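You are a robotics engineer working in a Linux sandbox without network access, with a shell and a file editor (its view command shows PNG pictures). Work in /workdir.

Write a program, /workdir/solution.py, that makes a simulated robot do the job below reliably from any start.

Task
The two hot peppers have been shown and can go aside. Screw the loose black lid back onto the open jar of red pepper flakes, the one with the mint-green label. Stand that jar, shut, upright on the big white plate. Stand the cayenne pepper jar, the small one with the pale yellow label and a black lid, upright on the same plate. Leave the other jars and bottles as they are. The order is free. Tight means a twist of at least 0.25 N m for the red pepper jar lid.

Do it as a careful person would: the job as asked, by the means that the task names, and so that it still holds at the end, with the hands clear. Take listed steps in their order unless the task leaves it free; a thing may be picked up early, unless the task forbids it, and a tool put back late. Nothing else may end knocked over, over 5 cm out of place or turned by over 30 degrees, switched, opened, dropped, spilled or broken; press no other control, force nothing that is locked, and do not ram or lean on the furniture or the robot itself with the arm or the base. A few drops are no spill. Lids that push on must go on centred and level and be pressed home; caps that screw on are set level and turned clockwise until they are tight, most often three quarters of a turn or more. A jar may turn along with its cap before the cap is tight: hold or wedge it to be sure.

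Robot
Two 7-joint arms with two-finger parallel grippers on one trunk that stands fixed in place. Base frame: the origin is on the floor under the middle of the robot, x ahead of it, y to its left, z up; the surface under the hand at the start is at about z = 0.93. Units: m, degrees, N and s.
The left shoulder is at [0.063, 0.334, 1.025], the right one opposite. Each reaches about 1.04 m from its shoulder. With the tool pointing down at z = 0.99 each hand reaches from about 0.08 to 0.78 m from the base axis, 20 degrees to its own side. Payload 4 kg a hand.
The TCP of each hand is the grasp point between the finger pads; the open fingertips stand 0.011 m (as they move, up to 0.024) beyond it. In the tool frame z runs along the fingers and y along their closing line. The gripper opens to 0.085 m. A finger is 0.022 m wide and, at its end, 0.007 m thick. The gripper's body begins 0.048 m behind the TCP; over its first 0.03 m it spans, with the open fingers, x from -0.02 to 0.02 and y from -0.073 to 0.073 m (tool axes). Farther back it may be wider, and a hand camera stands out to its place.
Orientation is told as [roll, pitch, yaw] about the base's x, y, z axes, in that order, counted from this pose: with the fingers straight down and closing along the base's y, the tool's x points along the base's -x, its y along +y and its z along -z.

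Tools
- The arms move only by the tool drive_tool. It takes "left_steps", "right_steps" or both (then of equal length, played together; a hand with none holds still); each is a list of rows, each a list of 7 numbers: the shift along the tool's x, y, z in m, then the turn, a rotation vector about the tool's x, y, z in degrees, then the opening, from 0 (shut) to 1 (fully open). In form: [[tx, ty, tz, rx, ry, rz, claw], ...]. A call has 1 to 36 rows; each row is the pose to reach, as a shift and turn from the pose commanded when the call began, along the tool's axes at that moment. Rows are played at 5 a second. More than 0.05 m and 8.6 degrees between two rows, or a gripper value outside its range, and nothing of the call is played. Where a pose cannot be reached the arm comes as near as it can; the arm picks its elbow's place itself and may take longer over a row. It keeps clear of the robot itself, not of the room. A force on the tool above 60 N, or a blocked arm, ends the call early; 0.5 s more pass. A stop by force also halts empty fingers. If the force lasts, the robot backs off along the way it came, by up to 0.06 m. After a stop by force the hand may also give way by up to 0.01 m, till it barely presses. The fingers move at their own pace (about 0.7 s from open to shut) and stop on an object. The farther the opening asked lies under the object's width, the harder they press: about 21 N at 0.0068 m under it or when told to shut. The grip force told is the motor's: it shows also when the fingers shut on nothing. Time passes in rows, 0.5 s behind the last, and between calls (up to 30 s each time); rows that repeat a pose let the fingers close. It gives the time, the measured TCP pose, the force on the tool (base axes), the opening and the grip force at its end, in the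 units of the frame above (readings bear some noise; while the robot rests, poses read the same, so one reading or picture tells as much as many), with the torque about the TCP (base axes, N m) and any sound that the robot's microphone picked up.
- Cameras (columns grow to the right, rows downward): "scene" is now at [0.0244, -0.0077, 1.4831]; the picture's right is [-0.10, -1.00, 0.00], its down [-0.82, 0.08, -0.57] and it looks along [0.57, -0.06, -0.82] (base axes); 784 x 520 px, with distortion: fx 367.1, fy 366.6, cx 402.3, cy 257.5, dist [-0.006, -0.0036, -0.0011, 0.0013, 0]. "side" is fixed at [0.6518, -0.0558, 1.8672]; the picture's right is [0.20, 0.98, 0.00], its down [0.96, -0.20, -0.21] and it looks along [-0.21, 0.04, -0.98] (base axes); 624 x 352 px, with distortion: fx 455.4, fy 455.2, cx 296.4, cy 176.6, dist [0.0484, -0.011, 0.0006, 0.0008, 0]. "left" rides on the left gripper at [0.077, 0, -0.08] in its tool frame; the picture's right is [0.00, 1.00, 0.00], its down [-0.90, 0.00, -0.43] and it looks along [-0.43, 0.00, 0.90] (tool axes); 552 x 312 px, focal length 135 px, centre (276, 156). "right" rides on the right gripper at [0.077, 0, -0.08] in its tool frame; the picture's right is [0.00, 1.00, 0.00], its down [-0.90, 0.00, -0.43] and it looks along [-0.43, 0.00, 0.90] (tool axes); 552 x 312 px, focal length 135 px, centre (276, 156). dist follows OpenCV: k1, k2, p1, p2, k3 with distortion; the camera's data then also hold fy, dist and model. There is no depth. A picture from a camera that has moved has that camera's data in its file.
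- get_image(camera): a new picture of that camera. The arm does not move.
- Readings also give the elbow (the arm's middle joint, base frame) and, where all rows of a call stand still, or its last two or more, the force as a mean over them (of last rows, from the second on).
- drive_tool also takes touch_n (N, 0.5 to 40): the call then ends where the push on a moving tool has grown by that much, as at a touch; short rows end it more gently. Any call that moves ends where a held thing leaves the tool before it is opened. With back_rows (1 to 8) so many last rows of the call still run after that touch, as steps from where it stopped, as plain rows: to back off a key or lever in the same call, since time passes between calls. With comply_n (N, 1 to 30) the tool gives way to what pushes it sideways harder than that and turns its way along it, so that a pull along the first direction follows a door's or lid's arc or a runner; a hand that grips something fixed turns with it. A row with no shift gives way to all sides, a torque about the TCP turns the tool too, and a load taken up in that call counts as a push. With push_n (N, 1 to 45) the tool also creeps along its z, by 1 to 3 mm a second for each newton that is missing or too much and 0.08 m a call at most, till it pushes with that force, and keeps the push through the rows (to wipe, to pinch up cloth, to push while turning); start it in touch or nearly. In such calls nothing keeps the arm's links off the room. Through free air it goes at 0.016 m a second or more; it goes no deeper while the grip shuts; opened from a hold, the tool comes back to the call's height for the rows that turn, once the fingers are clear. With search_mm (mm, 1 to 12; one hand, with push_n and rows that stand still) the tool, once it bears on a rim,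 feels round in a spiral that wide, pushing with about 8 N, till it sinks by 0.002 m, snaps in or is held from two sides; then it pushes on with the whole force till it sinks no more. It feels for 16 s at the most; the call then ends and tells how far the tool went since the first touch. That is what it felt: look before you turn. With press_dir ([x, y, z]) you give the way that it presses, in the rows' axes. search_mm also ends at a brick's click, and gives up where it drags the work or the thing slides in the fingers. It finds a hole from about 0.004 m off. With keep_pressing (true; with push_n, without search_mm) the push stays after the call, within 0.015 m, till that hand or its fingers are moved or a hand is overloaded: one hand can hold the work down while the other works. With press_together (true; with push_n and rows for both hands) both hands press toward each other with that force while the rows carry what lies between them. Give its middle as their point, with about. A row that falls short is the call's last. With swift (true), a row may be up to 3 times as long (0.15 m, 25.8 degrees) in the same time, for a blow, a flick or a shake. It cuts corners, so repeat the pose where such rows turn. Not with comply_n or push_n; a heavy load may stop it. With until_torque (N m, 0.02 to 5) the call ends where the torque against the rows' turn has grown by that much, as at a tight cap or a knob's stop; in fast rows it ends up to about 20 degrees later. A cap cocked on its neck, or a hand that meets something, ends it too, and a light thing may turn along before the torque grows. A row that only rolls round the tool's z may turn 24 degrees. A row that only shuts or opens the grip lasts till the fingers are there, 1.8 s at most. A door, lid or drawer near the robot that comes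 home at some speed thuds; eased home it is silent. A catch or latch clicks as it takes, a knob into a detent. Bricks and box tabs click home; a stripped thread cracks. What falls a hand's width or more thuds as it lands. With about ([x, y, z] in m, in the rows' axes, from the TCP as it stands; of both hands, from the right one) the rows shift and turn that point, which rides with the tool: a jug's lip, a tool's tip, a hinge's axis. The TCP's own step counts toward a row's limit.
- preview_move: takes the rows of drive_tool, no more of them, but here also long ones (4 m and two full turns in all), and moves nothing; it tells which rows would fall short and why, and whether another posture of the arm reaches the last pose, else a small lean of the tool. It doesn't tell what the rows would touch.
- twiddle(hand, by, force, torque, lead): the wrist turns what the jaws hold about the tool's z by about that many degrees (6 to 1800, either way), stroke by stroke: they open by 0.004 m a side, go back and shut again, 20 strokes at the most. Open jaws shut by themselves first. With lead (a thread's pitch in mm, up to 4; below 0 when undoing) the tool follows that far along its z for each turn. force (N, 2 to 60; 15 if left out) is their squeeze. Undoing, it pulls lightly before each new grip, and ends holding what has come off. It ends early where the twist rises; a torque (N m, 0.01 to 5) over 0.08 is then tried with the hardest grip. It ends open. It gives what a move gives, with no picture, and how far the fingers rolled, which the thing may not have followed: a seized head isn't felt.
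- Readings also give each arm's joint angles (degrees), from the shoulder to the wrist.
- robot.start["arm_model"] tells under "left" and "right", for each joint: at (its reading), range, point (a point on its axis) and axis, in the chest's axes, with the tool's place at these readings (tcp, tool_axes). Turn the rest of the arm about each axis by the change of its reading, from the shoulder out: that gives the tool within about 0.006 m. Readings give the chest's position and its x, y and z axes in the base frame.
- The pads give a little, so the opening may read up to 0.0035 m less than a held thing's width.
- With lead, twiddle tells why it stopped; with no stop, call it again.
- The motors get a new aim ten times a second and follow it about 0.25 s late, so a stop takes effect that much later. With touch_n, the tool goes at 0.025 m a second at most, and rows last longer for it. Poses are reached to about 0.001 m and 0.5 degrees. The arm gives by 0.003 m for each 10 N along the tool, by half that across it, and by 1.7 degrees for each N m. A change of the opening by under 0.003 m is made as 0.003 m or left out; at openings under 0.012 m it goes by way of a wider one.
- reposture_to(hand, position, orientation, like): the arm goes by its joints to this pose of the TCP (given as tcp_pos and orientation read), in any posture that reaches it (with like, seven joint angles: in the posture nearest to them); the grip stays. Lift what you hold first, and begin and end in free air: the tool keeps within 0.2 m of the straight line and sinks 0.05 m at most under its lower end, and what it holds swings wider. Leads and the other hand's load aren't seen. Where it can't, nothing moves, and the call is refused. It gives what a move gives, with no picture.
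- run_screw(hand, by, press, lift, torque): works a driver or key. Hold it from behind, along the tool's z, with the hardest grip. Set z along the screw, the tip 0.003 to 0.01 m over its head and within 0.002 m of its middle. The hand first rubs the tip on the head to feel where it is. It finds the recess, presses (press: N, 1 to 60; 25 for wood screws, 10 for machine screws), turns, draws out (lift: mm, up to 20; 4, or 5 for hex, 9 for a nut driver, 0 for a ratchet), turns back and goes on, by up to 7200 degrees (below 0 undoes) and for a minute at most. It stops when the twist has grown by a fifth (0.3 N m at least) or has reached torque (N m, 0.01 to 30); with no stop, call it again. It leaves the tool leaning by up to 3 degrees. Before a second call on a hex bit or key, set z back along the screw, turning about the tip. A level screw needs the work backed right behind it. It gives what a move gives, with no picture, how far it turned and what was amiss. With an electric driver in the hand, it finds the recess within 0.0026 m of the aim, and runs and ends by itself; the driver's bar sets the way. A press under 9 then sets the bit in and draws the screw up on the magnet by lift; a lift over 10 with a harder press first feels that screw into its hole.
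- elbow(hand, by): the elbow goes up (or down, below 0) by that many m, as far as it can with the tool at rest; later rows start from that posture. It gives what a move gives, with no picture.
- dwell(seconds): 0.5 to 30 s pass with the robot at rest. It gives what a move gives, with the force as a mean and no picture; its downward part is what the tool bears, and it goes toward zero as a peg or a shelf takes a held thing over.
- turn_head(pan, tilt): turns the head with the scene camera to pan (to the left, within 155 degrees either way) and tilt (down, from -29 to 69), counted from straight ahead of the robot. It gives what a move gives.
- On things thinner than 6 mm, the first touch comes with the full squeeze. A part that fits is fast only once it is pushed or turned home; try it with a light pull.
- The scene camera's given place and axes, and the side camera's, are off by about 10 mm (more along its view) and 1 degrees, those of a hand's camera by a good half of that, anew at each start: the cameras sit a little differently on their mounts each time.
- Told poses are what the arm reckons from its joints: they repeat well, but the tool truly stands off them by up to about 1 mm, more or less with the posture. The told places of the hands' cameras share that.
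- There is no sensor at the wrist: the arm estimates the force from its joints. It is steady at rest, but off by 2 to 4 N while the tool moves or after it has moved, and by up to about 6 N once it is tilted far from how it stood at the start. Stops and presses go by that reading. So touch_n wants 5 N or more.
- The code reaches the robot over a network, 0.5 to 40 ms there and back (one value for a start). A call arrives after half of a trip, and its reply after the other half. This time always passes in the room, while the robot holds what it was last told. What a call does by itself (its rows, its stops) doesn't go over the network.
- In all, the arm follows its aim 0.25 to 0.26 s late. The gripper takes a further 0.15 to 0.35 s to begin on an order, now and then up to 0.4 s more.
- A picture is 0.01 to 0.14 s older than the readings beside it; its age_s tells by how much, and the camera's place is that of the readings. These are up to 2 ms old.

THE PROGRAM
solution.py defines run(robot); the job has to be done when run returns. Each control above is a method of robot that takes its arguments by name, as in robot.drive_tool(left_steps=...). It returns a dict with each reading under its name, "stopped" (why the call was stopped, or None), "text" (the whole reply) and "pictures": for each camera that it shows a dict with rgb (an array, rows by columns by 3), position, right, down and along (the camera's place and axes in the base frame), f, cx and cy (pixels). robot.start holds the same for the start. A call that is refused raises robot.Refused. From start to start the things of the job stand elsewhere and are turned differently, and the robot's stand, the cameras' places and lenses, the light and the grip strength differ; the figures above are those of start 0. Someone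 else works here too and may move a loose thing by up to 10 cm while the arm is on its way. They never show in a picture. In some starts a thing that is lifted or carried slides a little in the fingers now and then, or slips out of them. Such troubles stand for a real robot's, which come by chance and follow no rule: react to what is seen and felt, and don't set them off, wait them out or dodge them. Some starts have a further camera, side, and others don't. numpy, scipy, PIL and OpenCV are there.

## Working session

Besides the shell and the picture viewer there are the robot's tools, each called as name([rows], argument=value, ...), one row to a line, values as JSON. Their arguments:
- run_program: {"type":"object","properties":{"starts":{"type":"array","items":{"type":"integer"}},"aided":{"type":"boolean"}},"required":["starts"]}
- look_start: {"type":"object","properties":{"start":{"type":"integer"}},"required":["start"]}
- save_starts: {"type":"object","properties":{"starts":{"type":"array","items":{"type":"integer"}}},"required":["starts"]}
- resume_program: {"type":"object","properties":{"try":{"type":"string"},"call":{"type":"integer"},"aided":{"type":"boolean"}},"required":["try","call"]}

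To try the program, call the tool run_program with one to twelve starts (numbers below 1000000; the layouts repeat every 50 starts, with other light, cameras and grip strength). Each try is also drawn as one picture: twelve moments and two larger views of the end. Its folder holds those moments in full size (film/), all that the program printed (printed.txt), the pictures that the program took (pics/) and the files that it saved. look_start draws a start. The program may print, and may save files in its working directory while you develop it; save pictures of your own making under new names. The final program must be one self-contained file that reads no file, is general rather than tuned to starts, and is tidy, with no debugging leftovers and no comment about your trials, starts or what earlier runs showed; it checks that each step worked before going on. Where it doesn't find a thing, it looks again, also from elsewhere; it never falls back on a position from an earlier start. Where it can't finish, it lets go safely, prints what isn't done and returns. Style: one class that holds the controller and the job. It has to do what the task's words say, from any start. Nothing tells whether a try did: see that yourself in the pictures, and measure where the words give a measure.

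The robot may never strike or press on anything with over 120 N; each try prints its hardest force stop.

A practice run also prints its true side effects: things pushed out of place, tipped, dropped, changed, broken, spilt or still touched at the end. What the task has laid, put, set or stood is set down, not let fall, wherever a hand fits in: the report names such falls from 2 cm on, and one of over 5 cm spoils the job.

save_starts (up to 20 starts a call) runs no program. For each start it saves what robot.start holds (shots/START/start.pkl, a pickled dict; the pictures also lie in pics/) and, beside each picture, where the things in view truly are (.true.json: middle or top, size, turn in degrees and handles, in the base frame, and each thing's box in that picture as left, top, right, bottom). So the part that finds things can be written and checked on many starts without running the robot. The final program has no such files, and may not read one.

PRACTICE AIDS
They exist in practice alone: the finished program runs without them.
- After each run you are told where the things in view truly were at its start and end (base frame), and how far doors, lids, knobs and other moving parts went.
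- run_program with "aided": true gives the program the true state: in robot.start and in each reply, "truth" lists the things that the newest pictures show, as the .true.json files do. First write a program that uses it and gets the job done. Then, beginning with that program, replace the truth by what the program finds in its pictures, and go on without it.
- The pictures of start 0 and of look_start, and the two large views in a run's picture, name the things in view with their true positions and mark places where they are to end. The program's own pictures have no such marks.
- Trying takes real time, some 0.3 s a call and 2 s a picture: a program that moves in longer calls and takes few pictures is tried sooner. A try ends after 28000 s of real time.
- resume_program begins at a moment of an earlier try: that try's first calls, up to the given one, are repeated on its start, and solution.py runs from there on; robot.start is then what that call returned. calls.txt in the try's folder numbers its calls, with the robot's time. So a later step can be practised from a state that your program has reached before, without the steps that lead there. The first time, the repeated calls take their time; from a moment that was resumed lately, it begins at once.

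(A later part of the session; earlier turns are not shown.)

```bash
cd /workdir && cat src/c_find.py src/d_plan.py
```

```text
# ---------------------------------------------------------------- finding things

# What shows of a thing: colour, radius, lower and upper end, and whether its end face has that colour.
MINT_LABEL = ("mint", JAR_RADIUS, *LABEL, False)
YELLOW_LABEL = ("yellow", JAR_RADIUS, *LABEL, False)
LID_ON_JAR = ("black", LID_RADIUS, SHUT_HEIGHT - LID_HEIGHT, SHUT_HEIGHT, True)
LOOSE_LID = ("black", LID_RADIUS, 0.0, LID_HEIGHT, True)
PLATE_RIM = ("white", PLATE_RADIUS, PLATE_HEIGHT - 0.001, PLATE_HEIGHT, True)


def make_thing(name, looks, radius, height, fit):
    """A round thing; `foot` is the middle of its underside and `axis` leads from there to its top.
    It counts as seen from that fit on."""
    return SimpleNamespace(name=name, looks=looks, radius=radius, height=height, fit=fit, foot=None, axis=UP)


def mark_colours(view, white):
    """Rate each pixel for the colours looked for; `white` is the counter's colour in this view."""
    def ramp(values, none, full):
        return np.clip((values - none) / (full - none), 0, 1)

    colours = cv2.GaussianBlur(view.rgb, (0, 0), 0.6) / np.float32(white)
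    warm, yellow = tints(colours)
    light = colours.mean(2)
    bright = ramp(light, 0.95, 1.2) * ramp(np.hypot(warm + 0.04, yellow + 0.01), 0.16, 0.1)
    view.colours = {
        "mint": ramp(warm, -0.03, -0.14) * ramp(warm, -0.36, -0.28) * ramp(np.abs(yellow), 0.15, 0.09)
        * ramp(light, 0.3, 0.55),
        "yellow": ramp(yellow, 0.04, 0.14) * ramp(yellow, 0.33, 0.25) * ramp(np.abs(warm - 0.01), 0.18, 0.1)
        * ramp(light, 0.4, 0.65),
        "black": ramp(light + 2.3 * (warm + yellow), 0.85, 0.42) * ramp(np.hypot(warm + 0.03, yellow + 0.02), 0.16, 0.08),
        "white": cv2.GaussianBlur(cv2.morphologyEx(bright, cv2.MORPH_OPEN, disc(5)), (0, 0), 1.5)}


def outline_fit(view, look, feet, axes, blur):
    """For each place, how much better the look's colour holds inside its outline than outside,
    and how much this view has to say about it."""
    colour, radius, low, high, faced = look
    toward = view.place - feet - axes * (low + high) / 2
    along = (toward * axes).sum(1, keepdims=True)
    front = unit(toward - along * axes)
    edge = np.arccos(np.minimum(1, radius / ((toward * front).sum(1, keepdims=True) + 1e-9)))
    far, near = np.where(along > 0, low, high), np.where(along > 0, high, low)
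    arc, side = np.linspace(0, 1, 10, endpoint=False), np.linspace(0, 1, 5, endpoint=False)
    back = 2 * np.pi - 2 * edge if faced else -2 * edge
    angles = np.c_[edge * (2 * arc - 1), edge + 0 * side, edge + back * arc, -edge + 0 * side][..., None]
    heights = np.c_[far + 0 * arc, far + (near - far) * side, near + 0 * arc, near + (far - near) * side]
    corners = project(view, feet[:, None] + heights[..., None] * axes[:, None] + radius * (
        np.cos(angles) * front[:, None] + np.sin(angles) * np.cross(axes, front)[:, None]))
    sides = np.roll(corners, -1, 1) - corners
    lengths, middles = np.linalg.norm(sides, axis=-1), corners + sides / 2
    area = (middles[..., 0] * sides[..., 1]).sum(1)
    outward = unit(sides)[..., ::-1] * (1, -1) * np.sign(area)[:, None, None]
    around = lengths.sum(1) + 1e-6
    thickness = np.abs(area) / around
    offset = np.maximum(1.3, max(blur, radius / 15) * view.focal[0] / np.linalg.norm(toward, axis=1))
    core, inside, outside = (middles + outward * shift[:, None, None] for shift in (-thickness, -offset, offset))
    shown = lengths * (read(view.clear, inside) > 0.99) * (read(view.clear, outside) > 0.99)
    rating = view.colours[colour]
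    contrast = 0.7 * read(rating, inside) + 0.3 * read(rating, core) - read(rating, outside)
    fit = (contrast * shown).sum(1) / np.maximum(shown.sum(1), 0.6 * around)
    return fit, np.clip(thickness / 2 - 0.6, 0, 2) * shown.sum(1) / around


def fit_thing(views, looks, feet, axes, blur):
    """How well the thing fits at each place: its looks' fit, for which the better views count more."""
    axes = np.broadcast_to(axes, feet.shape)
    total = 0
    for look, share in zip(looks, (1.0, 0.6)):
        fits, says = np.array([outline_fit(view, look, feet, axes, blur) for view in views]).swapaxes(0, 1)
        says = says * (np.clip(fits, 0, 1) ** 2 + 0.02)
        total = total + share * (fits * says).sum(0) / (says.sum(0) + 0.005 * len(views))
    return total / (1.0, 1.6)[len(looks) - 1]


def refine(views, looks, foot, axis, reach=0.006):
    """The best place near a given one at the same height, and its fit."""
    while True:
        steps = np.linspace(-reach, reach, 7)
        feet = foot + combine(steps, steps, [0])
        fits = fit_thing(views, looks, feet, axis, max(0.002, reach / 3))
        foot = feet[fits.argmax()]
        reach /= 3
        if reach < 0.0005:
            return foot, fits.max()


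def refine_lying(views, looks, foot, axis):
    """The best place and direction of a lying jar near given ones, and their fit."""
    middle, heading = foot + axis * np.mean(LABEL), np.degrees(np.arctan2(axis[1], axis[0]))
    axes = level(heading + np.arange(-12, 13, 3))
    found = [refine(views, looks, middle - axis * np.mean(LABEL), axis) for axis in axes]
    best = np.argmax([fit for _, fit in found])
    return found[best][0], axes[best], found[best][1]


def likely_cells(views, look, allowed, count):
    """Those of the allowed cells over which the views show a patch of the look's colour."""
    colour, radius, low, high, _ = look
    points = grid(CELL) + UP * min(0.04, (low + high) / 2)
    amount, seen = 0, len(views) / 8
    for view in views:
        pixels = project(view, points)
        clear = read(view.clear, pixels)
        amount, seen = amount + read(view.colours[colour], pixels) * clear, seen + clear
    near, wide = (ndimage.gaussian_filter(amount / seen, k * radius / CELL) for k in (0.4, 1.4))
    return grid(CELL)[allowed][np.argsort((wide - near)[allowed])[:count]].astype(float)


def upright(thing):
    return thing.axis[2] > 0.7


def apart(one, other):
    """Level distance between places."""
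    return np.linalg.norm(one[..., :2] - other[..., :2], axis=-1)


def thing_points(thing):
    """Points on a thing's surface."""
    first = unit(np.cross(thing.axis, (0.6, 0.8, 0.01)))
    ring = level(np.arange(0, 360, 30))[:, :2] @ np.array([first, np.cross(thing.axis, first)])
    heights = np.linspace(0, thing.height, int(thing.height / 0.02) + 2)
    return thing.foot + (heights[:, None, None] * thing.axis + thing.radius * ring).reshape(-1, 3)


def distance_map(thing):
    """How far each cell lies from the thing's outline on the counter; below zero under it."""
    offsets = (grid(CELL) - thing.foot)[..., :2]
    if upright(thing):
        return np.linalg.norm(offsets, axis=-1) - thing.radius
    along = offsets @ unit(thing.axis[:2])
    across = np.abs(offsets @ unit(np.cross(thing.axis, UP)[:2]))
    return np.maximum(across - thing.radius, np.abs(along - thing.height / 2) - thing.height / 2)


# ---------------------------------------------------------------- paths and grips

FAST, SLOW, CAREFUL = 0.04, 0.016, 0.01     # the way made in one row
SNUG, ROOMY = 0.005, 0.02                   # the room kept beside things
LIFT = 0.007                                # how high a thing is carried over what lies under it
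OPENING = 0.064
HEADINGS = np.arange(-165, 166, 15)
JAR_GRIPS = {75: 0.055, 60: 0.06, 45: 0.07, 25: 0.078, 0: 0.079}    # the grip's height at each tilt
LID_GRIP = 0.024                            # the TCP over the edge of a lid that is gripped from above
LID_SEATED = 0.093                          # the height of that edge on the jar, before the first turn
FLIP_TILTS = (55, -35)
STROKE = 40                                 # the turning hand keeps this near the holding hand's heading
TWIST_ASKED, TWIST_ENOUGH = 0.55, 0.36      # N m


def rows_along(path, step):
    """Poses for the rows that play a path: at most `step` apart, and lingering at its bends."""
    moves = np.diff(path[:, :3], axis=0)
    swings, tilts, rolls = np.diff(path[:, 3:], axis=0).T
    shared = np.minimum(*(swings * rolls * np.cos(np.radians(ends)) for ends in (path[:-1, 4], path[1:, 4])))
    turns = np.sqrt(swings ** 2 + tilts ** 2 + rolls ** 2 - 2 * shared + 1e-9)
    lengths = np.linalg.norm(moves, axis=1)
    along = (unit(moves[:-1]) * unit(moves[1:])).sum(1)
    bends = np.minimum(1 - along, 1) * 1.5 * (np.minimum(lengths[:-1], lengths[1:]) > 0.002)
    efforts = np.maximum(lengths / step, turns / min(7, 350 * step))
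    times = np.cumsum(np.c_[np.r_[0, bends], efforts].ravel())
    ticks = np.linspace(0, times[-1], int(times[-1]) + 2)[1:]
    return np.stack([np.interp(ticks, times, column) for column in np.repeat(path, 2, 0)[1:-1].T], 1)


def between(starts, ends, count):
    """Straight paths of that many poses from the starts to the ends."""
    starts, ends = np.atleast_2d(starts)[:, None], np.atleast_2d(ends)[:, None]
    return starts + (ends - starts) * np.linspace(0, 1, count)[:, None]


def shifted(pose, shift):
    return pose + np.r_[shift, 0, 0, 0]


def widen(heights, margin):
    """The z that keeps this margin from everything on a map of heights."""
    heights = cv2.dilate(heights, disc(margin / CELL))
    return COUNTER + heights + min(margin, 0.015) * (heights > 0)


def lowest(poses, body, ceiling):
    """The lowest z of the TCP at which the body's points stay above a map, for each pose."""
    flat = poses.reshape(-1, 6)
    result = []
    for part in np.array_split(flat, len(flat) // 1500 + 1):
        points = body.astype(np.float32) @ tool_axes(part).astype(np.float32).transpose(0, 2, 1)
        points[..., :2] += part[:, None, :2].astype(np.float32)
        result.append((lookup(ceiling, points) - points[..., 2]).max(1))
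    return np.concatenate(result).reshape(poses.shape[:-1])


def stamp_arm(heights, pose, pivots):
    """A map of heights with an arm added to it."""
    hand = hand_points(OPENING) @ tool_axes(pose).T + pose[:3]
    for points, reach in ((hand, 0.01), (link_points(pivots) + 0.05 * UP, 0.06)):
        cells = np.floor((points[:, :2] - CORNER) / CELL).astype(int)
        inside = ((cells >= 0) & (cells < heights.shape)).all(1)
        layer = np.zeros_like(heights)
        np.maximum.at(layer, tuple(cells[inside].T), points[inside, 2] - COUNTER)
        heights = np.maximum(heights, cv2.dilate(layer, disc(reach / CELL)))
    return heights


def hop(paths, needed):
    """Paths that rise from their first pose, keep above the needed z and sink to their last."""
    needed = ndimage.maximum_filter1d(needed, 3, axis=1)
    raised = paths.copy()
    raised[..., 2] = np.minimum(np.maximum.accumulate(needed, 1), np.maximum.accumulate(needed[:, ::-1], 1)[:, ::-1])
    return np.concatenate([paths[:, :1], raised, paths[:, -1:]], 1)


def strain(arm, joints, pivots, shortfall, ceiling, robot):
    """A cost for postures: infinite where the arm falls short, or its links come near the map or near
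    the points of the rest of the robot."""
    spare = np.degrees(np.minimum(joints - arm.limits[:, 0], arm.limits[:, 1] - joints))
    spare[..., 3] = np.minimum(spare[..., 3], np.degrees(joints[..., 3]) / 2.5)
    links = link_points(pivots)[..., 2:, :]
    room = np.minimum(links[..., 2] - 0.045 - lookup(ceiling, links), KDTree(robot).query(links)[0] - 0.125).min(-1)
    cost = 0.02 * np.maximum(0, 14 - spare.min(-1)) + 5 * np.maximum(0, 0.04 - room)
    return np.where((shortfall < 0.003) & (spare.min(-1) > 2) & (room > 0), cost, np.inf)


def lid_grip(tilt):
    """From the middle of a lying lid's underside to the TCP: how far back and how far up."""
    sin, cos = np.sin(np.radians(abs(tilt))), np.cos(np.radians(tilt))
    tip = tip_reach(2 * LID_RADIUS)
    return np.sign(tilt) * max(0, tip * sin - 0.011 * cos), tip * cos + 0.011 * sin + LID_GRIP - tip


def lid_pose(foot, heading, tilt):
    back, up = lid_grip(tilt)
    return np.r_[foot - back * level(heading) + up * UP, heading, tilt, 0]


def grips_on(thing):
    """The poses in which a thing can be gripped, and a cost for each."""
    if thing.name == "lid":
        choices = combine(HEADINGS, (0, 30, 50))
        return np.array([lid_pose(thing.foot, *choice) for choice in choices]), choices[:, 1] / 200
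    if not upright(thing):
        heading = np.degrees(np.arctan2(thing.axis[1], thing.axis[0]))
        choices = combine((heading, heading - 360 * np.sign(heading)), (-15, -30, -45))
        point = thing.foot + 0.06 * thing.axis + 0.004 * UP
        return np.array([np.r_[point, choice, 0] for choice in choices]), -choices[:, 1] / 200
    choices = combine(HEADINGS, JAR_GRIPS, (0, 0.006))
    poses = [np.r_[thing.foot + (JAR_GRIPS[tilt] + higher) * UP, heading, tilt, 0] for heading, tilt, higher in choices]
    return np.array(poses), (1 - choices[:, 1] / 75) ** 2 + 10 * choices[:, 2]


def hold_of(thing, tcp, axes):
    """The thing as it sits between the fingers, in the tool frame. `bias` is the change in its seat
    that the hand's camera seems to show when there is none; `trail` is the way it has been carried."""
    return SimpleNamespace(**{**vars(thing), "foot": (thing.foot - tcp) @ axes * (1, 0, 1),
                              "axis": unit(thing.axis @ axes * (1, 0, 1)), "bias": np.zeros(3), "trail": []})


def reseated(hold, changes):
    """Foot and axis of a held thing after each change: a slide along its axis, one across it, and a lean."""
    leans = Rotation.from_euler("y", changes[:, 2:], degrees=True)
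    feet = hold.foot + changes[:, :2] @ np.array([hold.axis, np.cross((0, 1, 0), hold.axis)])
    return leans.apply(feet), leans.apply(hold.axis)


def setting_down(hold, spots, headings):
    """The poses that stand a held thing upright on the spots, for all spots and headings."""
    tilt = np.degrees(np.arctan2(hold.axis[0], -hold.axis[2]))
    poses = np.array([np.r_[spot, heading, tilt, 0] for spot in spots for heading in headings])
    poses[:, :3] -= tool_axes(poses) @ hold.foot
    return poses
```

```bash
cd /workdir && sed -n 1,470p src/e_job.py
```

```text
# ---------------------------------------------------------------- the controller

class PepperJob:
    """The robot's controller and the job that it does. A step that fails raises RuntimeError."""

    def __init__(self, robot):
        self.robot = robot
        self.reading = robot.start
        chest = np.array(self.reading["chest position"])
        self.arms = {hand: make_arm(robot.start["arm_model"][hand], chest) for hand in HANDS}
        self.opening = dict.fromkeys(HANDS, FULL_OPENING)
        self.held = {}                  # for each hand, the thing in it and how that sits there
        self.mounts = {camera: np.zeros(6) for camera in HANDS + ("scene",)}
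        self.balance = {}               # the counter's hue in each camera
        self.counter = self.clutter = None
        self.plate = make_thing("plate", [PLATE_RIM], PLATE_RADIUS, PLATE_HEIGHT, 0.35)
        self.pepper = make_thing("red pepper jar", [MINT_LABEL], JAR_RADIUS, SHUT_HEIGHT, 0.33)
        self.cayenne = make_thing("cayenne jar", [YELLOW_LABEL, LID_ON_JAR], JAR_RADIUS, SHUT_HEIGHT, 0.35)
        self.lid = make_thing("lid", [LOOSE_LID], LID_RADIUS, LID_HEIGHT, 0.6)
        self.lid_up = True              # None after a fall, till the lid has been felt
        self.lid_on = self.tight = False
        self.last_grip = None           # the hand and pose of the grip begun last
        self.mishaps = []               # the grips after which something went wrong

    # ------------------------------------------------------------ readings and moves

    def frame(self, hand):
        """The measured TCP and tool axes."""
        turned = Rotation.from_euler("xyz", self.reading[hand + "_orientation"], degrees=True)
        return np.array(self.reading[hand + "_tcp_pos"]), turned.as_matrix() @ FINGERS_DOWN

    def pose(self, hand):
        tcp, axes = self.frame(hand)
        angles = np.arctan2([axes[0, 1], axes[2, 0]], [-axes[1, 1], -axes[2, 2]])
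        return np.r_[tcp, np.degrees(angles), 0]

    def joints(self, hand):
        return np.radians(self.reading[hand + "_joint angles"])

    def pivots(self, hand):
        return forward(self.arms[hand], self.joints(hand)[None])[2][0]

    def width(self, hand):
        return self.reading[hand + "_width"]

    def steps(self, hand, poses):
        """The robot's rows for these poses, counted from the measured pose."""
        tcp, axes = self.frame(hand)
        turns = Rotation.from_matrix(axes.T @ tool_axes(poses)).as_rotvec(degrees=True)
        claw = np.full(len(poses), self.opening[hand] / FULL_OPENING)
        return {hand + "_steps": np.c_[(poses[:, :3] - tcp) @ axes, turns, claw].tolist()}

    def drive(self, rows, **options):
        """Play equally many poses for one or both hands; tell whether all were reached."""
        for first in range(0, max(map(len, rows.values())), 24):
            steps = {}
            for hand, poses in rows.items():
                steps.update(self.steps(hand, poses[first:first + 24]))
            self.reading = self.robot.drive_tool(**steps, **options)
            if self.reading["stopped"] or "out of reach" in self.reading["text"]:
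                return False
        return True

    def nearest(self, hand, poses):
        """That of the poses which is nearest to the measured one."""
        return poses[(np.abs(self.steps(hand, poses)[hand + "_steps"])[:, :6] @ np.repeat((200, 1), 3)).argmin()]

    def glide(self, paths):
        """Take one or both hands along their paths through free air; give the poses that they have got to."""
        rows = {hand: rows_along(np.array(path), FAST) for hand, path in paths.items()}
        count = max(map(len, rows.values()))
        self.drive({hand: np.pad(poses, ((0, count - len(poses)), (0, 0)), "edge") for hand, poses in rows.items()})
        return {hand: self.nearest(hand, np.vstack([paths[hand][0], rows[hand]])) for hand in paths}

    def slide(self, hand, poses, step=SLOW, **options):
        """Go from the present pose through these; tell whether the last was reached."""
        return self.drive({hand: rows_along(np.vstack([self.pose(hand), poses]), step)}, **options)

    def move(self, hand, poses, step=SLOW):
        if not self.slide(hand, poses, step):
            raise RuntimeError(f"the {hand} hand did not get where it was sent")

    def settle(self, hand, pose):
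        """Make up for what the arm has fallen short of a pose."""
        for _ in range(2):
            if np.linalg.norm(self.pose(hand)[:3] - pose[:3]) > 0.0006:
                self.move(hand, pose)

    def set_opening(self, hand, width):
        if self.opening[hand] != width:
            self.opening[hand] = width
            self.reading = self.robot.drive_tool(**{hand + "_steps": [[0] * 6 + [width / FULL_OPENING]] * 2})

    def lower(self, hand, pose, beyond):
        """Sink straight down to a pose and that far beyond it; tell whether something bore the hand."""
        for height, step in ((0.005, 0.005), (-beyond, 0.0015)):
            if self.pose(hand)[2] > pose[2] + height + 0.001:
                if not self.slide(hand, shifted(pose, height * UP), step, touch_n=6):
                    return True
        return False

    # ------------------------------------------------------------ looking

    def view(self, camera, picture=None):
        """A new picture as a view, with the robot's parts that may hide something in it."""
        covers = []
        cube = combine(*[(-0.045, 0.045)] * 3)
        for hand in HANDS:
            (tcp, axes), pivots = self.frame(hand), self.pivots(hand)
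            parts = [part.reshape(-1, 3) @ axes.T + tcp for part in hand_parts(self.width(hand))]
            links = [np.r_[pivots[a] + cube, pivots[b] + cube] for a, b in ((1, 3), (3, 5), (5, 6))]
            covers += parts[:7] if hand == camera else parts + links
        picture = picture or self.robot.get_image(camera=camera)["pictures"][camera]
        return make_view(camera, picture, self.mounts[camera], covers)

    def look(self, *cameras):
        """New views from calibrated cameras, their colours rated."""
        views = [self.view(camera) for camera in cameras]
        bare = grid(CELL)[self.counter & (self.heights() == 0)]
        for view in views:
            mask_robot(view, 2)
            pixels = project(view, bare)
            light = read(view.rgb, pixels).mean(1)[read(view.clear, pixels) > 0.99]
            mark_colours(view, self.balance[view.camera] * np.median(light if len(light) > 200 else view.rgb))
        return views

    def lookout(self, hand, x, y, roll=0):
        """A pose above all things on the counter, in line with the shoulder."""
        out = np.array([x, y]) - self.arms[hand].pivots[1, :2]
        heading = np.degrees(np.arctan2(out[1], out[0]))
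        tilt = np.interp(np.linalg.norm(out), (0.3, 0.6, 0.83), (12, 30, 55))
        return np.array([x, y, COUNTER + TALLEST + 0.075, heading, tilt, roll])

    def rest(self, hand):
        return self.lookout(hand, 0.42, 0.6 * SIDE[hand])

    def square_elbow(self, hand, pose):
        """Go to a pose in line with the shoulder with the elbow in that line too, if it has wandered off."""
        if abs(self.joints(hand)[2]) > 0.5 or apart(self.frame(hand)[0], pose) > 0.01:
            orientation = Rotation.from_matrix(tool_axes(pose) @ FINGERS_DOWN).as_euler("xyz", degrees=True)
            like = [-SIDE[hand] * pose[3], 10, 0, 60, 0, 100, SIDE[hand] * pose[5]]
            with contextlib.suppress(self.robot.Refused):
                self.reading = self.robot.reposture_to(hand=hand, position=pose[:3].tolist(),
                                                       orientation=orientation.tolist(), like=list(map(float, like)))

    def unfold(self, hand):
        """Lift a hand, which starts pointing down, straight up over all things; give its pose there."""
        tcp, axes = self.frame(hand)
        top = self.lookout(hand, *tcp[:2])
        wrist = SIDE[hand] * np.degrees(self.joints(hand)[6])
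        roll = wrist + (top[3] - np.degrees(np.arctan2(axes[1, 0], axes[0, 0])) - wrist + 180) % 360 - 180
        top[5] = np.clip(roll, -150, 150)
        path = [np.r_[tcp[:2], z, top[3], 0, roll] for z in (tcp[2], max(tcp[2], top[2] - 0.1))]
        reached = self.glide({hand: path + [top]})[hand]
        self.square_elbow(hand, top)
        return self.nearest(hand, np.array([reached, top]))

    def sweep(self, poses):
        """Views from all over the counter. The hands go side by side from these poses to their rests."""
        views = []
        ways = {hand: np.sign(poses[hand][5]) or SIDE[hand] for hand in HANDS}
        for row, (x, roll) in enumerate(((0.3, 125), (0.5, 50), (0.82, 0), (0.66, 0), (0.36, 0))):
            for y in (0.09, 0.27, 0.45)[::-1 if row % 2 else 1]:
                poses = self.glide({hand: [poses[hand], self.lookout(hand, x, y - offset, roll * ways[hand])]
                                         for hand, offset in zip(HANDS, (0, 0.54))})
                views += [self.view(hand) for hand in HANDS]
        self.glide({hand: [poses[hand], self.rest(hand)] for hand in HANDS})
        for hand in HANDS:
            self.square_elbow(hand, self.rest(hand))
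        return views + [self.view("scene")]

    def survey(self, views):
        """Map the counter and find the things of the job; the first survey calibrates the cameras."""
        if self.clutter is None and not calibrate(views, self.mounts):
            raise RuntimeError("the counter was not made out")
        for view in views:
            mask_robot(view, 3)
        bares, whites = bare_counter(views)
        for view, white in zip(views, whites):
            mark_colours(view, white)
        for camera in self.mounts:
            hues = [white / white.mean() for view, white in zip(views, whites) if view.camera == camera]
            self.balance[camera] = np.median(hues, 0)
        self.counter, heights = carve(views, bares)
        for thing in self.loose_things():
            if not self.locate(thing, views, self.counter):
                thing.foot = None
        if self.lid.foot is None and self.pepper.foot is not None and not self.lid_on:
            self.lid_on = fit_thing(views, [LID_ON_JAR], self.pepper.foot[None], self.pepper.axis, 0.003)[0] > 0.5
        for thing in self.placed_things():
            heights[distance_map(thing) < (0.03 if thing is self.plate else 0.012)] = 0
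        heights *= cv2.dilate(cv2.morphologyEx(np.uint8(heights > 0), cv2.MORPH_OPEN, disc(2)), disc(1.5))
        self.clutter = heights if self.clutter is None else np.minimum(heights, self.clutter)
        dbg('survey', self.reading['time'], {c: np.r_[m[:3] * 1000, np.degrees(m[3:])].round(1).tolist() for c, m in self.mounts.items()})  #dbg

    def locate(self, thing, views, allowed, margin=0.0):
        """Search these cells for a thing, and note where it stands or lies; tell whether it was found."""
        feet = likely_cells(views, thing.looks[0], allowed, 1200)
        if thing is not self.plate:
            feet[:, 2] = self.ground(feet)
        fits = fit_thing(views, thing.looks, feet, UP, 0.004)
        (foot, fit), axis = refine(views, thing.looks, feet[fits.argmax()], UP), UP
        if thing.height == SHUT_HEIGHT and fit < thing.fit + 0.12:
            axes = np.tile(level(np.arange(0, 360, 15)), (200, 1))
            feet = np.repeat(feet[:200], 24, 0)[:len(axes)] + JAR_RADIUS * UP - np.mean(LABEL) * axes
            best = fit_thing(views, thing.looks, feet, axes, 0.005).argmax()
            lying = refine_lying(views, thing.looks, feet[best], axes[best])
            if lying[2] > fit:
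                foot, axis, fit = lying
        dbg('  locate', thing.name, foot, axis, round(fit, 2))  #dbg
        if fit > thing.fit + margin:
            thing.foot, thing.axis = foot, axis
        return fit > thing.fit + margin

    def confirm(self, thing, views, closely=False):
        """Tell whether the views show a thing where it was or within a hand's breadth of there.
        Its place is kept unless it has been moved, or is seen closely."""
        foot, fit = refine(views, thing.looks, thing.foot, thing.axis, 0.009)
        dbg('  confirm', thing.name, [v.camera for v in views], foot, round(fit, 2))  #dbg
        if fit > thing.fit + 0.1 or fit > 0.8 * thing.fit and apart(foot, thing.foot) < 0.006:
            if closely or apart(foot, thing.foot) > 0.007 + thing.radius / 25:
                thing.foot = foot
            return True
        return self.locate(thing, views, self.counter & (apart(grid(CELL), thing.foot) < 0.15), 0.12)

    def anything_moved(self, views):
        """Check the places of the plate and the jars that are not in a hand."""
        moved = False
        for view, (hand, (_, hold)) in itertools.product(views, self.held.items()):
            tcp, axes = self.frame(hand)
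            view.covers.append(tcp + thing_points(hold) @ axes.T)
            mask_robot(view, 2)
        for thing in self.placed_things():
            if thing is not self.lid and all(thing is not held for held, _ in self.held.values()):
                before = thing.foot
                moved |= self.confirm(thing, views) and apart(thing.foot, before) > 0.014
        return moved

    # ------------------------------------------------------------ the map

    def loose_things(self):
        return [self.plate, self.pepper, self.cayenne] + ([] if self.lid_on else [self.lid])

    def placed_things(self):
        return [thing for thing in self.loose_things() if thing.foot is not None]

    def plate_heights(self, places):
        if self.plate.foot is None:
            return np.zeros(places.shape[:-1])
        radii = (PLATE_WELL, PLATE_WELL + 0.02, PLATE_RADIUS - 0.01, PLATE_RADIUS)
        return np.interp(apart(places, self.plate.foot), radii, (PLATE_FLOOR, 0.017, PLATE_HEIGHT, PLATE_HEIGHT), right=0)

    def ground(self, places):
        return COUNTER + self.plate_heights(places)

    def heights(self, without=None, hand=None):
        """Heights over the counter of all but one thing; for a hand, also of the other arm."""
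        heights = np.maximum(self.clutter, self.plate_heights(grid(CELL))).astype(np.float32)
        for thing in self.placed_things():
            if thing is not without and thing is not self.plate:
                top = thing.foot[2] - COUNTER + (thing.height if upright(thing) else thing.radius)
                heights = np.maximum(heights, np.float32(top) * (distance_map(thing) < 0.001))
        return stamp_arm(heights, self.pose(OTHER[hand]), self.pivots(OTHER[hand])) if hand else heights

    def free_spots(self, thing, room):
        """Spots on the counter with that much room round them, and a cost for each, the best first."""
        open_space = ndimage.distance_transform_edt(self.heights(thing) == 0) * CELL
        inland = ndimage.distance_transform_edt(np.pad(self.counter, 1))[1:-1, 1:-1] * CELL
        costs = (2 * apart(grid(CELL), thing.foot) + 4 * np.maximum(0, room + 0.04 - open_space)
                 + 4 * np.maximum(0, 0.16 - inland))[::5, ::5]
        usable = ((open_space > room) & (inland > 0.06))[::5, ::5]
        order = np.argsort(costs[usable])
        return grid(CELL)[::5, ::5][usable][order].astype(float), costs[usable][order]

    def plate_spots(self, jar):
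        """Spots for a jar in the plate's well. The first jar leaves the nearer side to the second."""
        other = self.cayenne if jar is self.pepper else self.pepper
        spots = self.plate.foot + PLATE_FLOOR * UP + 0.039 * level(np.arange(0, 360, 30))
        if other.foot is None:
            return spots, np.zeros(len(spots))
        if apart(other.foot, self.plate.foot) < PLATE_RADIUS:
            spots = np.r_[spots, [self.plate.foot + PLATE_FLOOR * UP]]
        room = apart(spots, other.foot)
        usable = room > min(0.07, room.max() - 0.003)
        return spots[usable], 4 * (room.max() - room[usable])

    def served(self, jar):
        return (jar.foot is not None and self.plate.foot is not None and upright(jar)
                and apart(jar.foot, self.plate.foot) < PLATE_WELL - 0.012)

    # ------------------------------------------------------------ planning

    def strains(self, hand, joints, paths, heights):
        """The joints and the cost of the posture at each pose of the paths."""
        joints, pivots, shortfall = follow(self.arms[hand], joints, paths)
        robot = np.r_[TRUNK, link_points(self.pivots(OTHER[hand]))]
        return joints, strain(self.arms[hand], joints, pivots, shortfall, widen(heights, 0.045), robot)

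    def weigh(self, hand, poses, heights, start=None):
        """A cost for holding the open hand in each pose, infinite where it cannot be, and the joints there."""
        pose, joints = start or (self.pose(hand), self.joints(hand))
        costs, postures = np.zeros(len(poses)), np.zeros((len(poses), 7))
        near = np.linalg.norm(poses[:, :3] - 0.31 * tool_axes(poses)[..., 2] - self.arms[hand].pivots[1], axis=1) < 0.74
        costs[~near] = np.inf
        for margin, price in ((SNUG, np.inf), (0.01, 0.3), (ROOMY, 0.15)):
            free = np.flatnonzero(np.isfinite(costs))
            if not len(free):
                return costs, postures
            costs[free[lowest(poses[free], hand_points(OPENING), widen(heights, margin)) > poses[free, 2]]] += price
        paths = np.pad(between(pose, poses[free], 12), ((0, 0), (0, 2), (0, 0)), "edge")
        postures[free], strains = (part[:, -1] for part in self.strains(hand, joints, paths, heights))
        costs[free] += strains
        for other, grip in self.mishaps:
            costs += 0.3 * (other == hand) * (np.abs(poses - grip)[:, :5] < (0.02, 0.02, 0.02, 20, 10)).all(1)
        return costs, postures

    def routes(self, hand, goal, heights, hold=None, start=None, limit=np.inf):
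        """Paths to a goal with their costs, the best first. They go straight or by one turning point.
        An empty hand keeps above the jars; a held thing is kept as low as can be."""
        pose, joints = start or (self.pose(hand), self.joints(hand))
        spills = hold is not None and hold.name == self.pepper.name and not self.lid_on
        if hold is None:
            body, dear = hand_points(self.opening[hand], 0.025), 0
            ceiling = np.maximum(widen(heights, ROOMY), COUNTER + SHUT_HEIGHT + 0.015)
        else:
            body, dear = np.r_[hand_points(2 * hold.radius, 0.022), thing_points(hold)], 120 if spills else 25
            ceiling = widen(heights, SNUG) + LIFT
        inland = cv2.erode(np.uint8(self.counter), disc(10))
        middle = (pose + goal) / 2
        offsets = np.linspace(-0.24, 0.24, 9)
        turns = np.unique(np.round((goal[3] - middle[3]) * np.array([-1, 0, 1]) / 10)) * 10
        tilts = (0, 25) if hold is None or hold.name == self.lid.name else (0,)
        found = []
        for detours in (np.zeros((1, 6)), combine(offsets, offsets, [0], turns, tilts, [0])):
            paths = np.concatenate([between(pose, middle + detours, 20), between(middle + detours, goal, 20)[:, 1:]], 1)
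            needed = lowest(paths, body, ceiling)
            paths = hop(paths, np.maximum(needed, paths[..., 2]) if hold is None else needed)
            moves = np.diff(paths, axis=1)
            lengths = np.linalg.norm(moves[..., :3], axis=-1) + 0.002 * np.linalg.norm(moves[..., 3:], axis=-1)
            rates = 1 + dear * np.maximum(0, paths[:, 1:, 2] - min(pose[2], goal[2]) - LIFT)
            if hold is not None:
                rates += 4 * (1 - lookup(inland, paths[:, 1:]))
                rates += 3 * (lowest(paths[:, 1:], body, widen(heights, 0.015)) > paths[:, 1:, 2] + 0.004)
            costs = (lengths * rates).sum(1)
            order = np.argsort(costs)
            order = order[costs[order] < limit]
            for batch in np.array_split(order[:240], 4):
                if len(batch):
                    dense = np.concatenate([between(paths[batch, 0], paths[batch, 1], 5), paths[batch, 2:-2],
                                            between(paths[batch, -2], paths[batch, -1], 5)], 1)
                    totals = costs[batch] + self.strains(hand, joints, dense, heights)[1][:, 1:].max(1) / 2
                    found += [(total, paths[k]) for total, k in zip(totals, batch) if np.isfinite(total)]
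                    if np.isfinite(totals).any():
                        break
            if found and found[0][0] < 1.25 * np.linalg.norm((goal - pose) * (1, 1, 1, 0.002, 0.002, 0)) + 0.25:
                break
        return sorted(found, key=lambda route: route[0])

    def best_delivery(self, hand, hold, spots, prices, heights, start=None, limit=np.inf):
        """The cost and the paths of the best way to stand a held thing on one of the spots."""
        pose = start[0] if start else self.pose(hand)
        headings = np.r_[pose[3], HEADINGS]
        goals = setting_down(hold, spots, headings)
        costs = self.weigh(hand, goals, heights, start)[0] + np.repeat(prices, len(headings))
        guesses = costs + apart(goals, pose) + 0.002 * np.abs(goals[:, 3] - pose[3])
        best = limit, []
        for k in np.argsort(guesses)[:3]:
            if guesses[k] < best[0] - 0.15:
                routes = self.routes(hand, goals[k], heights, hold, start, best[0] - costs[k])
                if routes and costs[k] + routes[0][0] < best[0]:
                    best = costs[k] + routes[0][0], [path for _, path in routes]
        return best

    def best_grip(self, thing, spots, prices, limit):
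        """The hand and grip that bring a thing to one of the spots at the least cost, or None."""
        grips, prices_of_grips = grips_on(thing)
        choices = []
        for hand in HANDS:
            heights = self.heights(thing, hand)
            costs, postures = self.weigh(hand, grips, heights)
            choices += [(cost, hand, grip, joints, heights)
                        for cost, grip, joints in zip(costs + prices_of_grips, grips, postures) if np.isfinite(cost)]
        best, tried = None, []
        nearest = (prices + apart(spots, thing.foot)).min()
        for cost, hand, grip, joints, heights in sorted(choices, key=lambda choice: choice[0]):
            if cost + nearest > limit - 0.3 or len(tried) >= (8 if best else 30):
                break
            if any(hand == other and abs(grip[3] - pose[3]) < 20 and grip[4] == pose[4] for other, pose in tried):
                continue
            tried.append((hand, grip))
            hold = hold_of(thing, grip[:3], tool_axes(grip))
            rest, paths = self.best_delivery(hand, hold, spots, prices, heights, (grip, joints), limit - cost)
            if paths and self.rehearse(hand, thing, np.vstack([grip, paths[0]])):
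                best, limit = (hand, grip), cost + rest
                dbg('  option', hand, grip, round(cost, 2), round(rest, 2), 'to', paths[0][-1], 'rise', round(paths[0][:, 2].max() - grip[2], 3))  #dbg
        return best

    def view_pose(self, hand, grip):
        """A pose back from a grip, above the jars, from which the camera sees what is to be gripped."""
        heights = self.heights(hand=hand)
        backs = np.array([0.14, 0.11, 0.08, 0.05, 0.02])
        poses = np.array([shifted(grip, -back * tool_axes(grip)[:, 2]) for back in backs])
        ceiling = np.maximum(widen(heights, ROOMY), COUNTER + SHUT_HEIGHT + 0.015)
        poses[:, 2] = np.maximum(poses[:, 2], lowest(poses, hand_points(OPENING), ceiling) + 0.003)
        costs = self.weigh(hand, poses, heights)[0] + 3 * (poses[:, 2] - backs)
        return poses[costs.argmin()] if np.isfinite(costs.min()) else None

    def within_reach(self, hand, path):
        """Tell whether the robot itself finds all of a path within reach."""
        rows = rows_along(path, FAST)
        rows = rows[np.unique(np.linspace(0, len(rows) - 1, 36).round().astype(int))]
        try:
            return hand + " hand would fall short" not in self.robot.preview_move(**self.steps(hand, rows))
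        except self.robot.Refused:
            return False

    def rehearse(self, hand, thing, path):
        """Tell whether the hand can come to a thing, go along a path with it, and lift off at the end."""
        first = self.view_pose(hand, path[0])
        routes = [] if first is None else self.routes(hand, first, self.heights(hand=hand))
        if not routes:
            return False
        whole = np.vstack([routes[0][1], path, shifted(path[-1], 0.06 * UP)])
        strains = self.strains(hand, self.joints(hand), rows_along(whole, FAST)[None], self.heights(thing, hand))[1]
        dbg('  rehearse', hand, path[0], strains.max().round(2))  #dbg
        return np.isfinite(strains).all() and self.within_reach(hand, whole)

    def best_capping(self, foot, rehearsed=False):
        """How best to cap the jar where it stands at `foot`: the cost, the holding hand and its grip."""
        heights = self.heights(self.pepper)
        holds = np.array([np.r_[foot + (JAR_GRIPS[75] + higher) * UP, heading, 75, 0]
                          for higher in (0, 0.005) for heading in HEADINGS])
        turns = np.array([np.r_[foot + (LID_SEATED + LID_GRIP + higher) * UP, heading, 0, 0]
                          for higher in (-0.004, 0.03) for heading in HEADINGS])
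        best = np.inf, None, None
        for hand, turner in OTHER.items():
            turning, postures = self.weigh(turner, turns, heights)
            turning = ndimage.maximum_filter1d(turning.reshape(2, -1).max(0), 7, mode="constant", cval=np.inf)
            if not np.isfinite(turning.min()):
                continue
            holding, joints = self.weigh(hand, holds, heights)
            own = forward(self.arms[hand], joints)[2]
            other = link_points(forward(self.arms[turner], np.tile(postures[:len(HEADINGS)], (2, 1)))[2])
            room = np.linalg.norm(link_points(own)[:, :, None] - other[:, None], axis=-1).min((1, 2))
            costs = holding + np.tile(turning, 2) + 10 * (holds[:, 2] - holds[0, 2]) + 5 * np.maximum(0, 0.24 - room)
            for k in np.argsort(costs)[:8]:
                if costs[k] < best[0] and room[k] > 0.15:
                    cost = costs[k]
                    if not self.lid_on:
                        crowded = stamp_arm(self.heights(self.lid), holds[k], own[k])
                        cost += min(1, self.best_lid_grip(turner, self.lid.foot, crowded, holds[k, 3])[0])
                    if cost < best[0] and (not rehearsed or self.rehearse(hand, self.pepper, holds[[k]])):
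                        best = cost, hand, holds[k]
        return best

    def best_lid_grip(self, hand, foot, heights, heading):
        """The cost and pose of the best grip from above on a lid at `foot`, turned about that way."""
        grips = np.array([lid_pose(foot, way, 0) for way in HEADINGS])
        costs = self.weigh(hand, grips, heights)[0] + 0.002 * np.abs(HEADINGS - heading)
        return costs.min(), grips[costs.argmin()]

    def best_flip(self, foot):
        """The cost, hand and heading for turning over a lid that lies at `foot`."""
        tilts = np.linspace(*FLIP_TILTS, 5)
        poses = np.array([lid_pose(foot, heading, tilt) for heading in HEADINGS for tilt in tilts])
        costs = np.array([self.weigh(hand, poses, self.heights(self.lid, hand))[0].reshape(-1, len(tilts)).max(1)
                          for hand in HANDS])
        hand, way = np.unravel_index(costs.argmin(), costs.shape)
```

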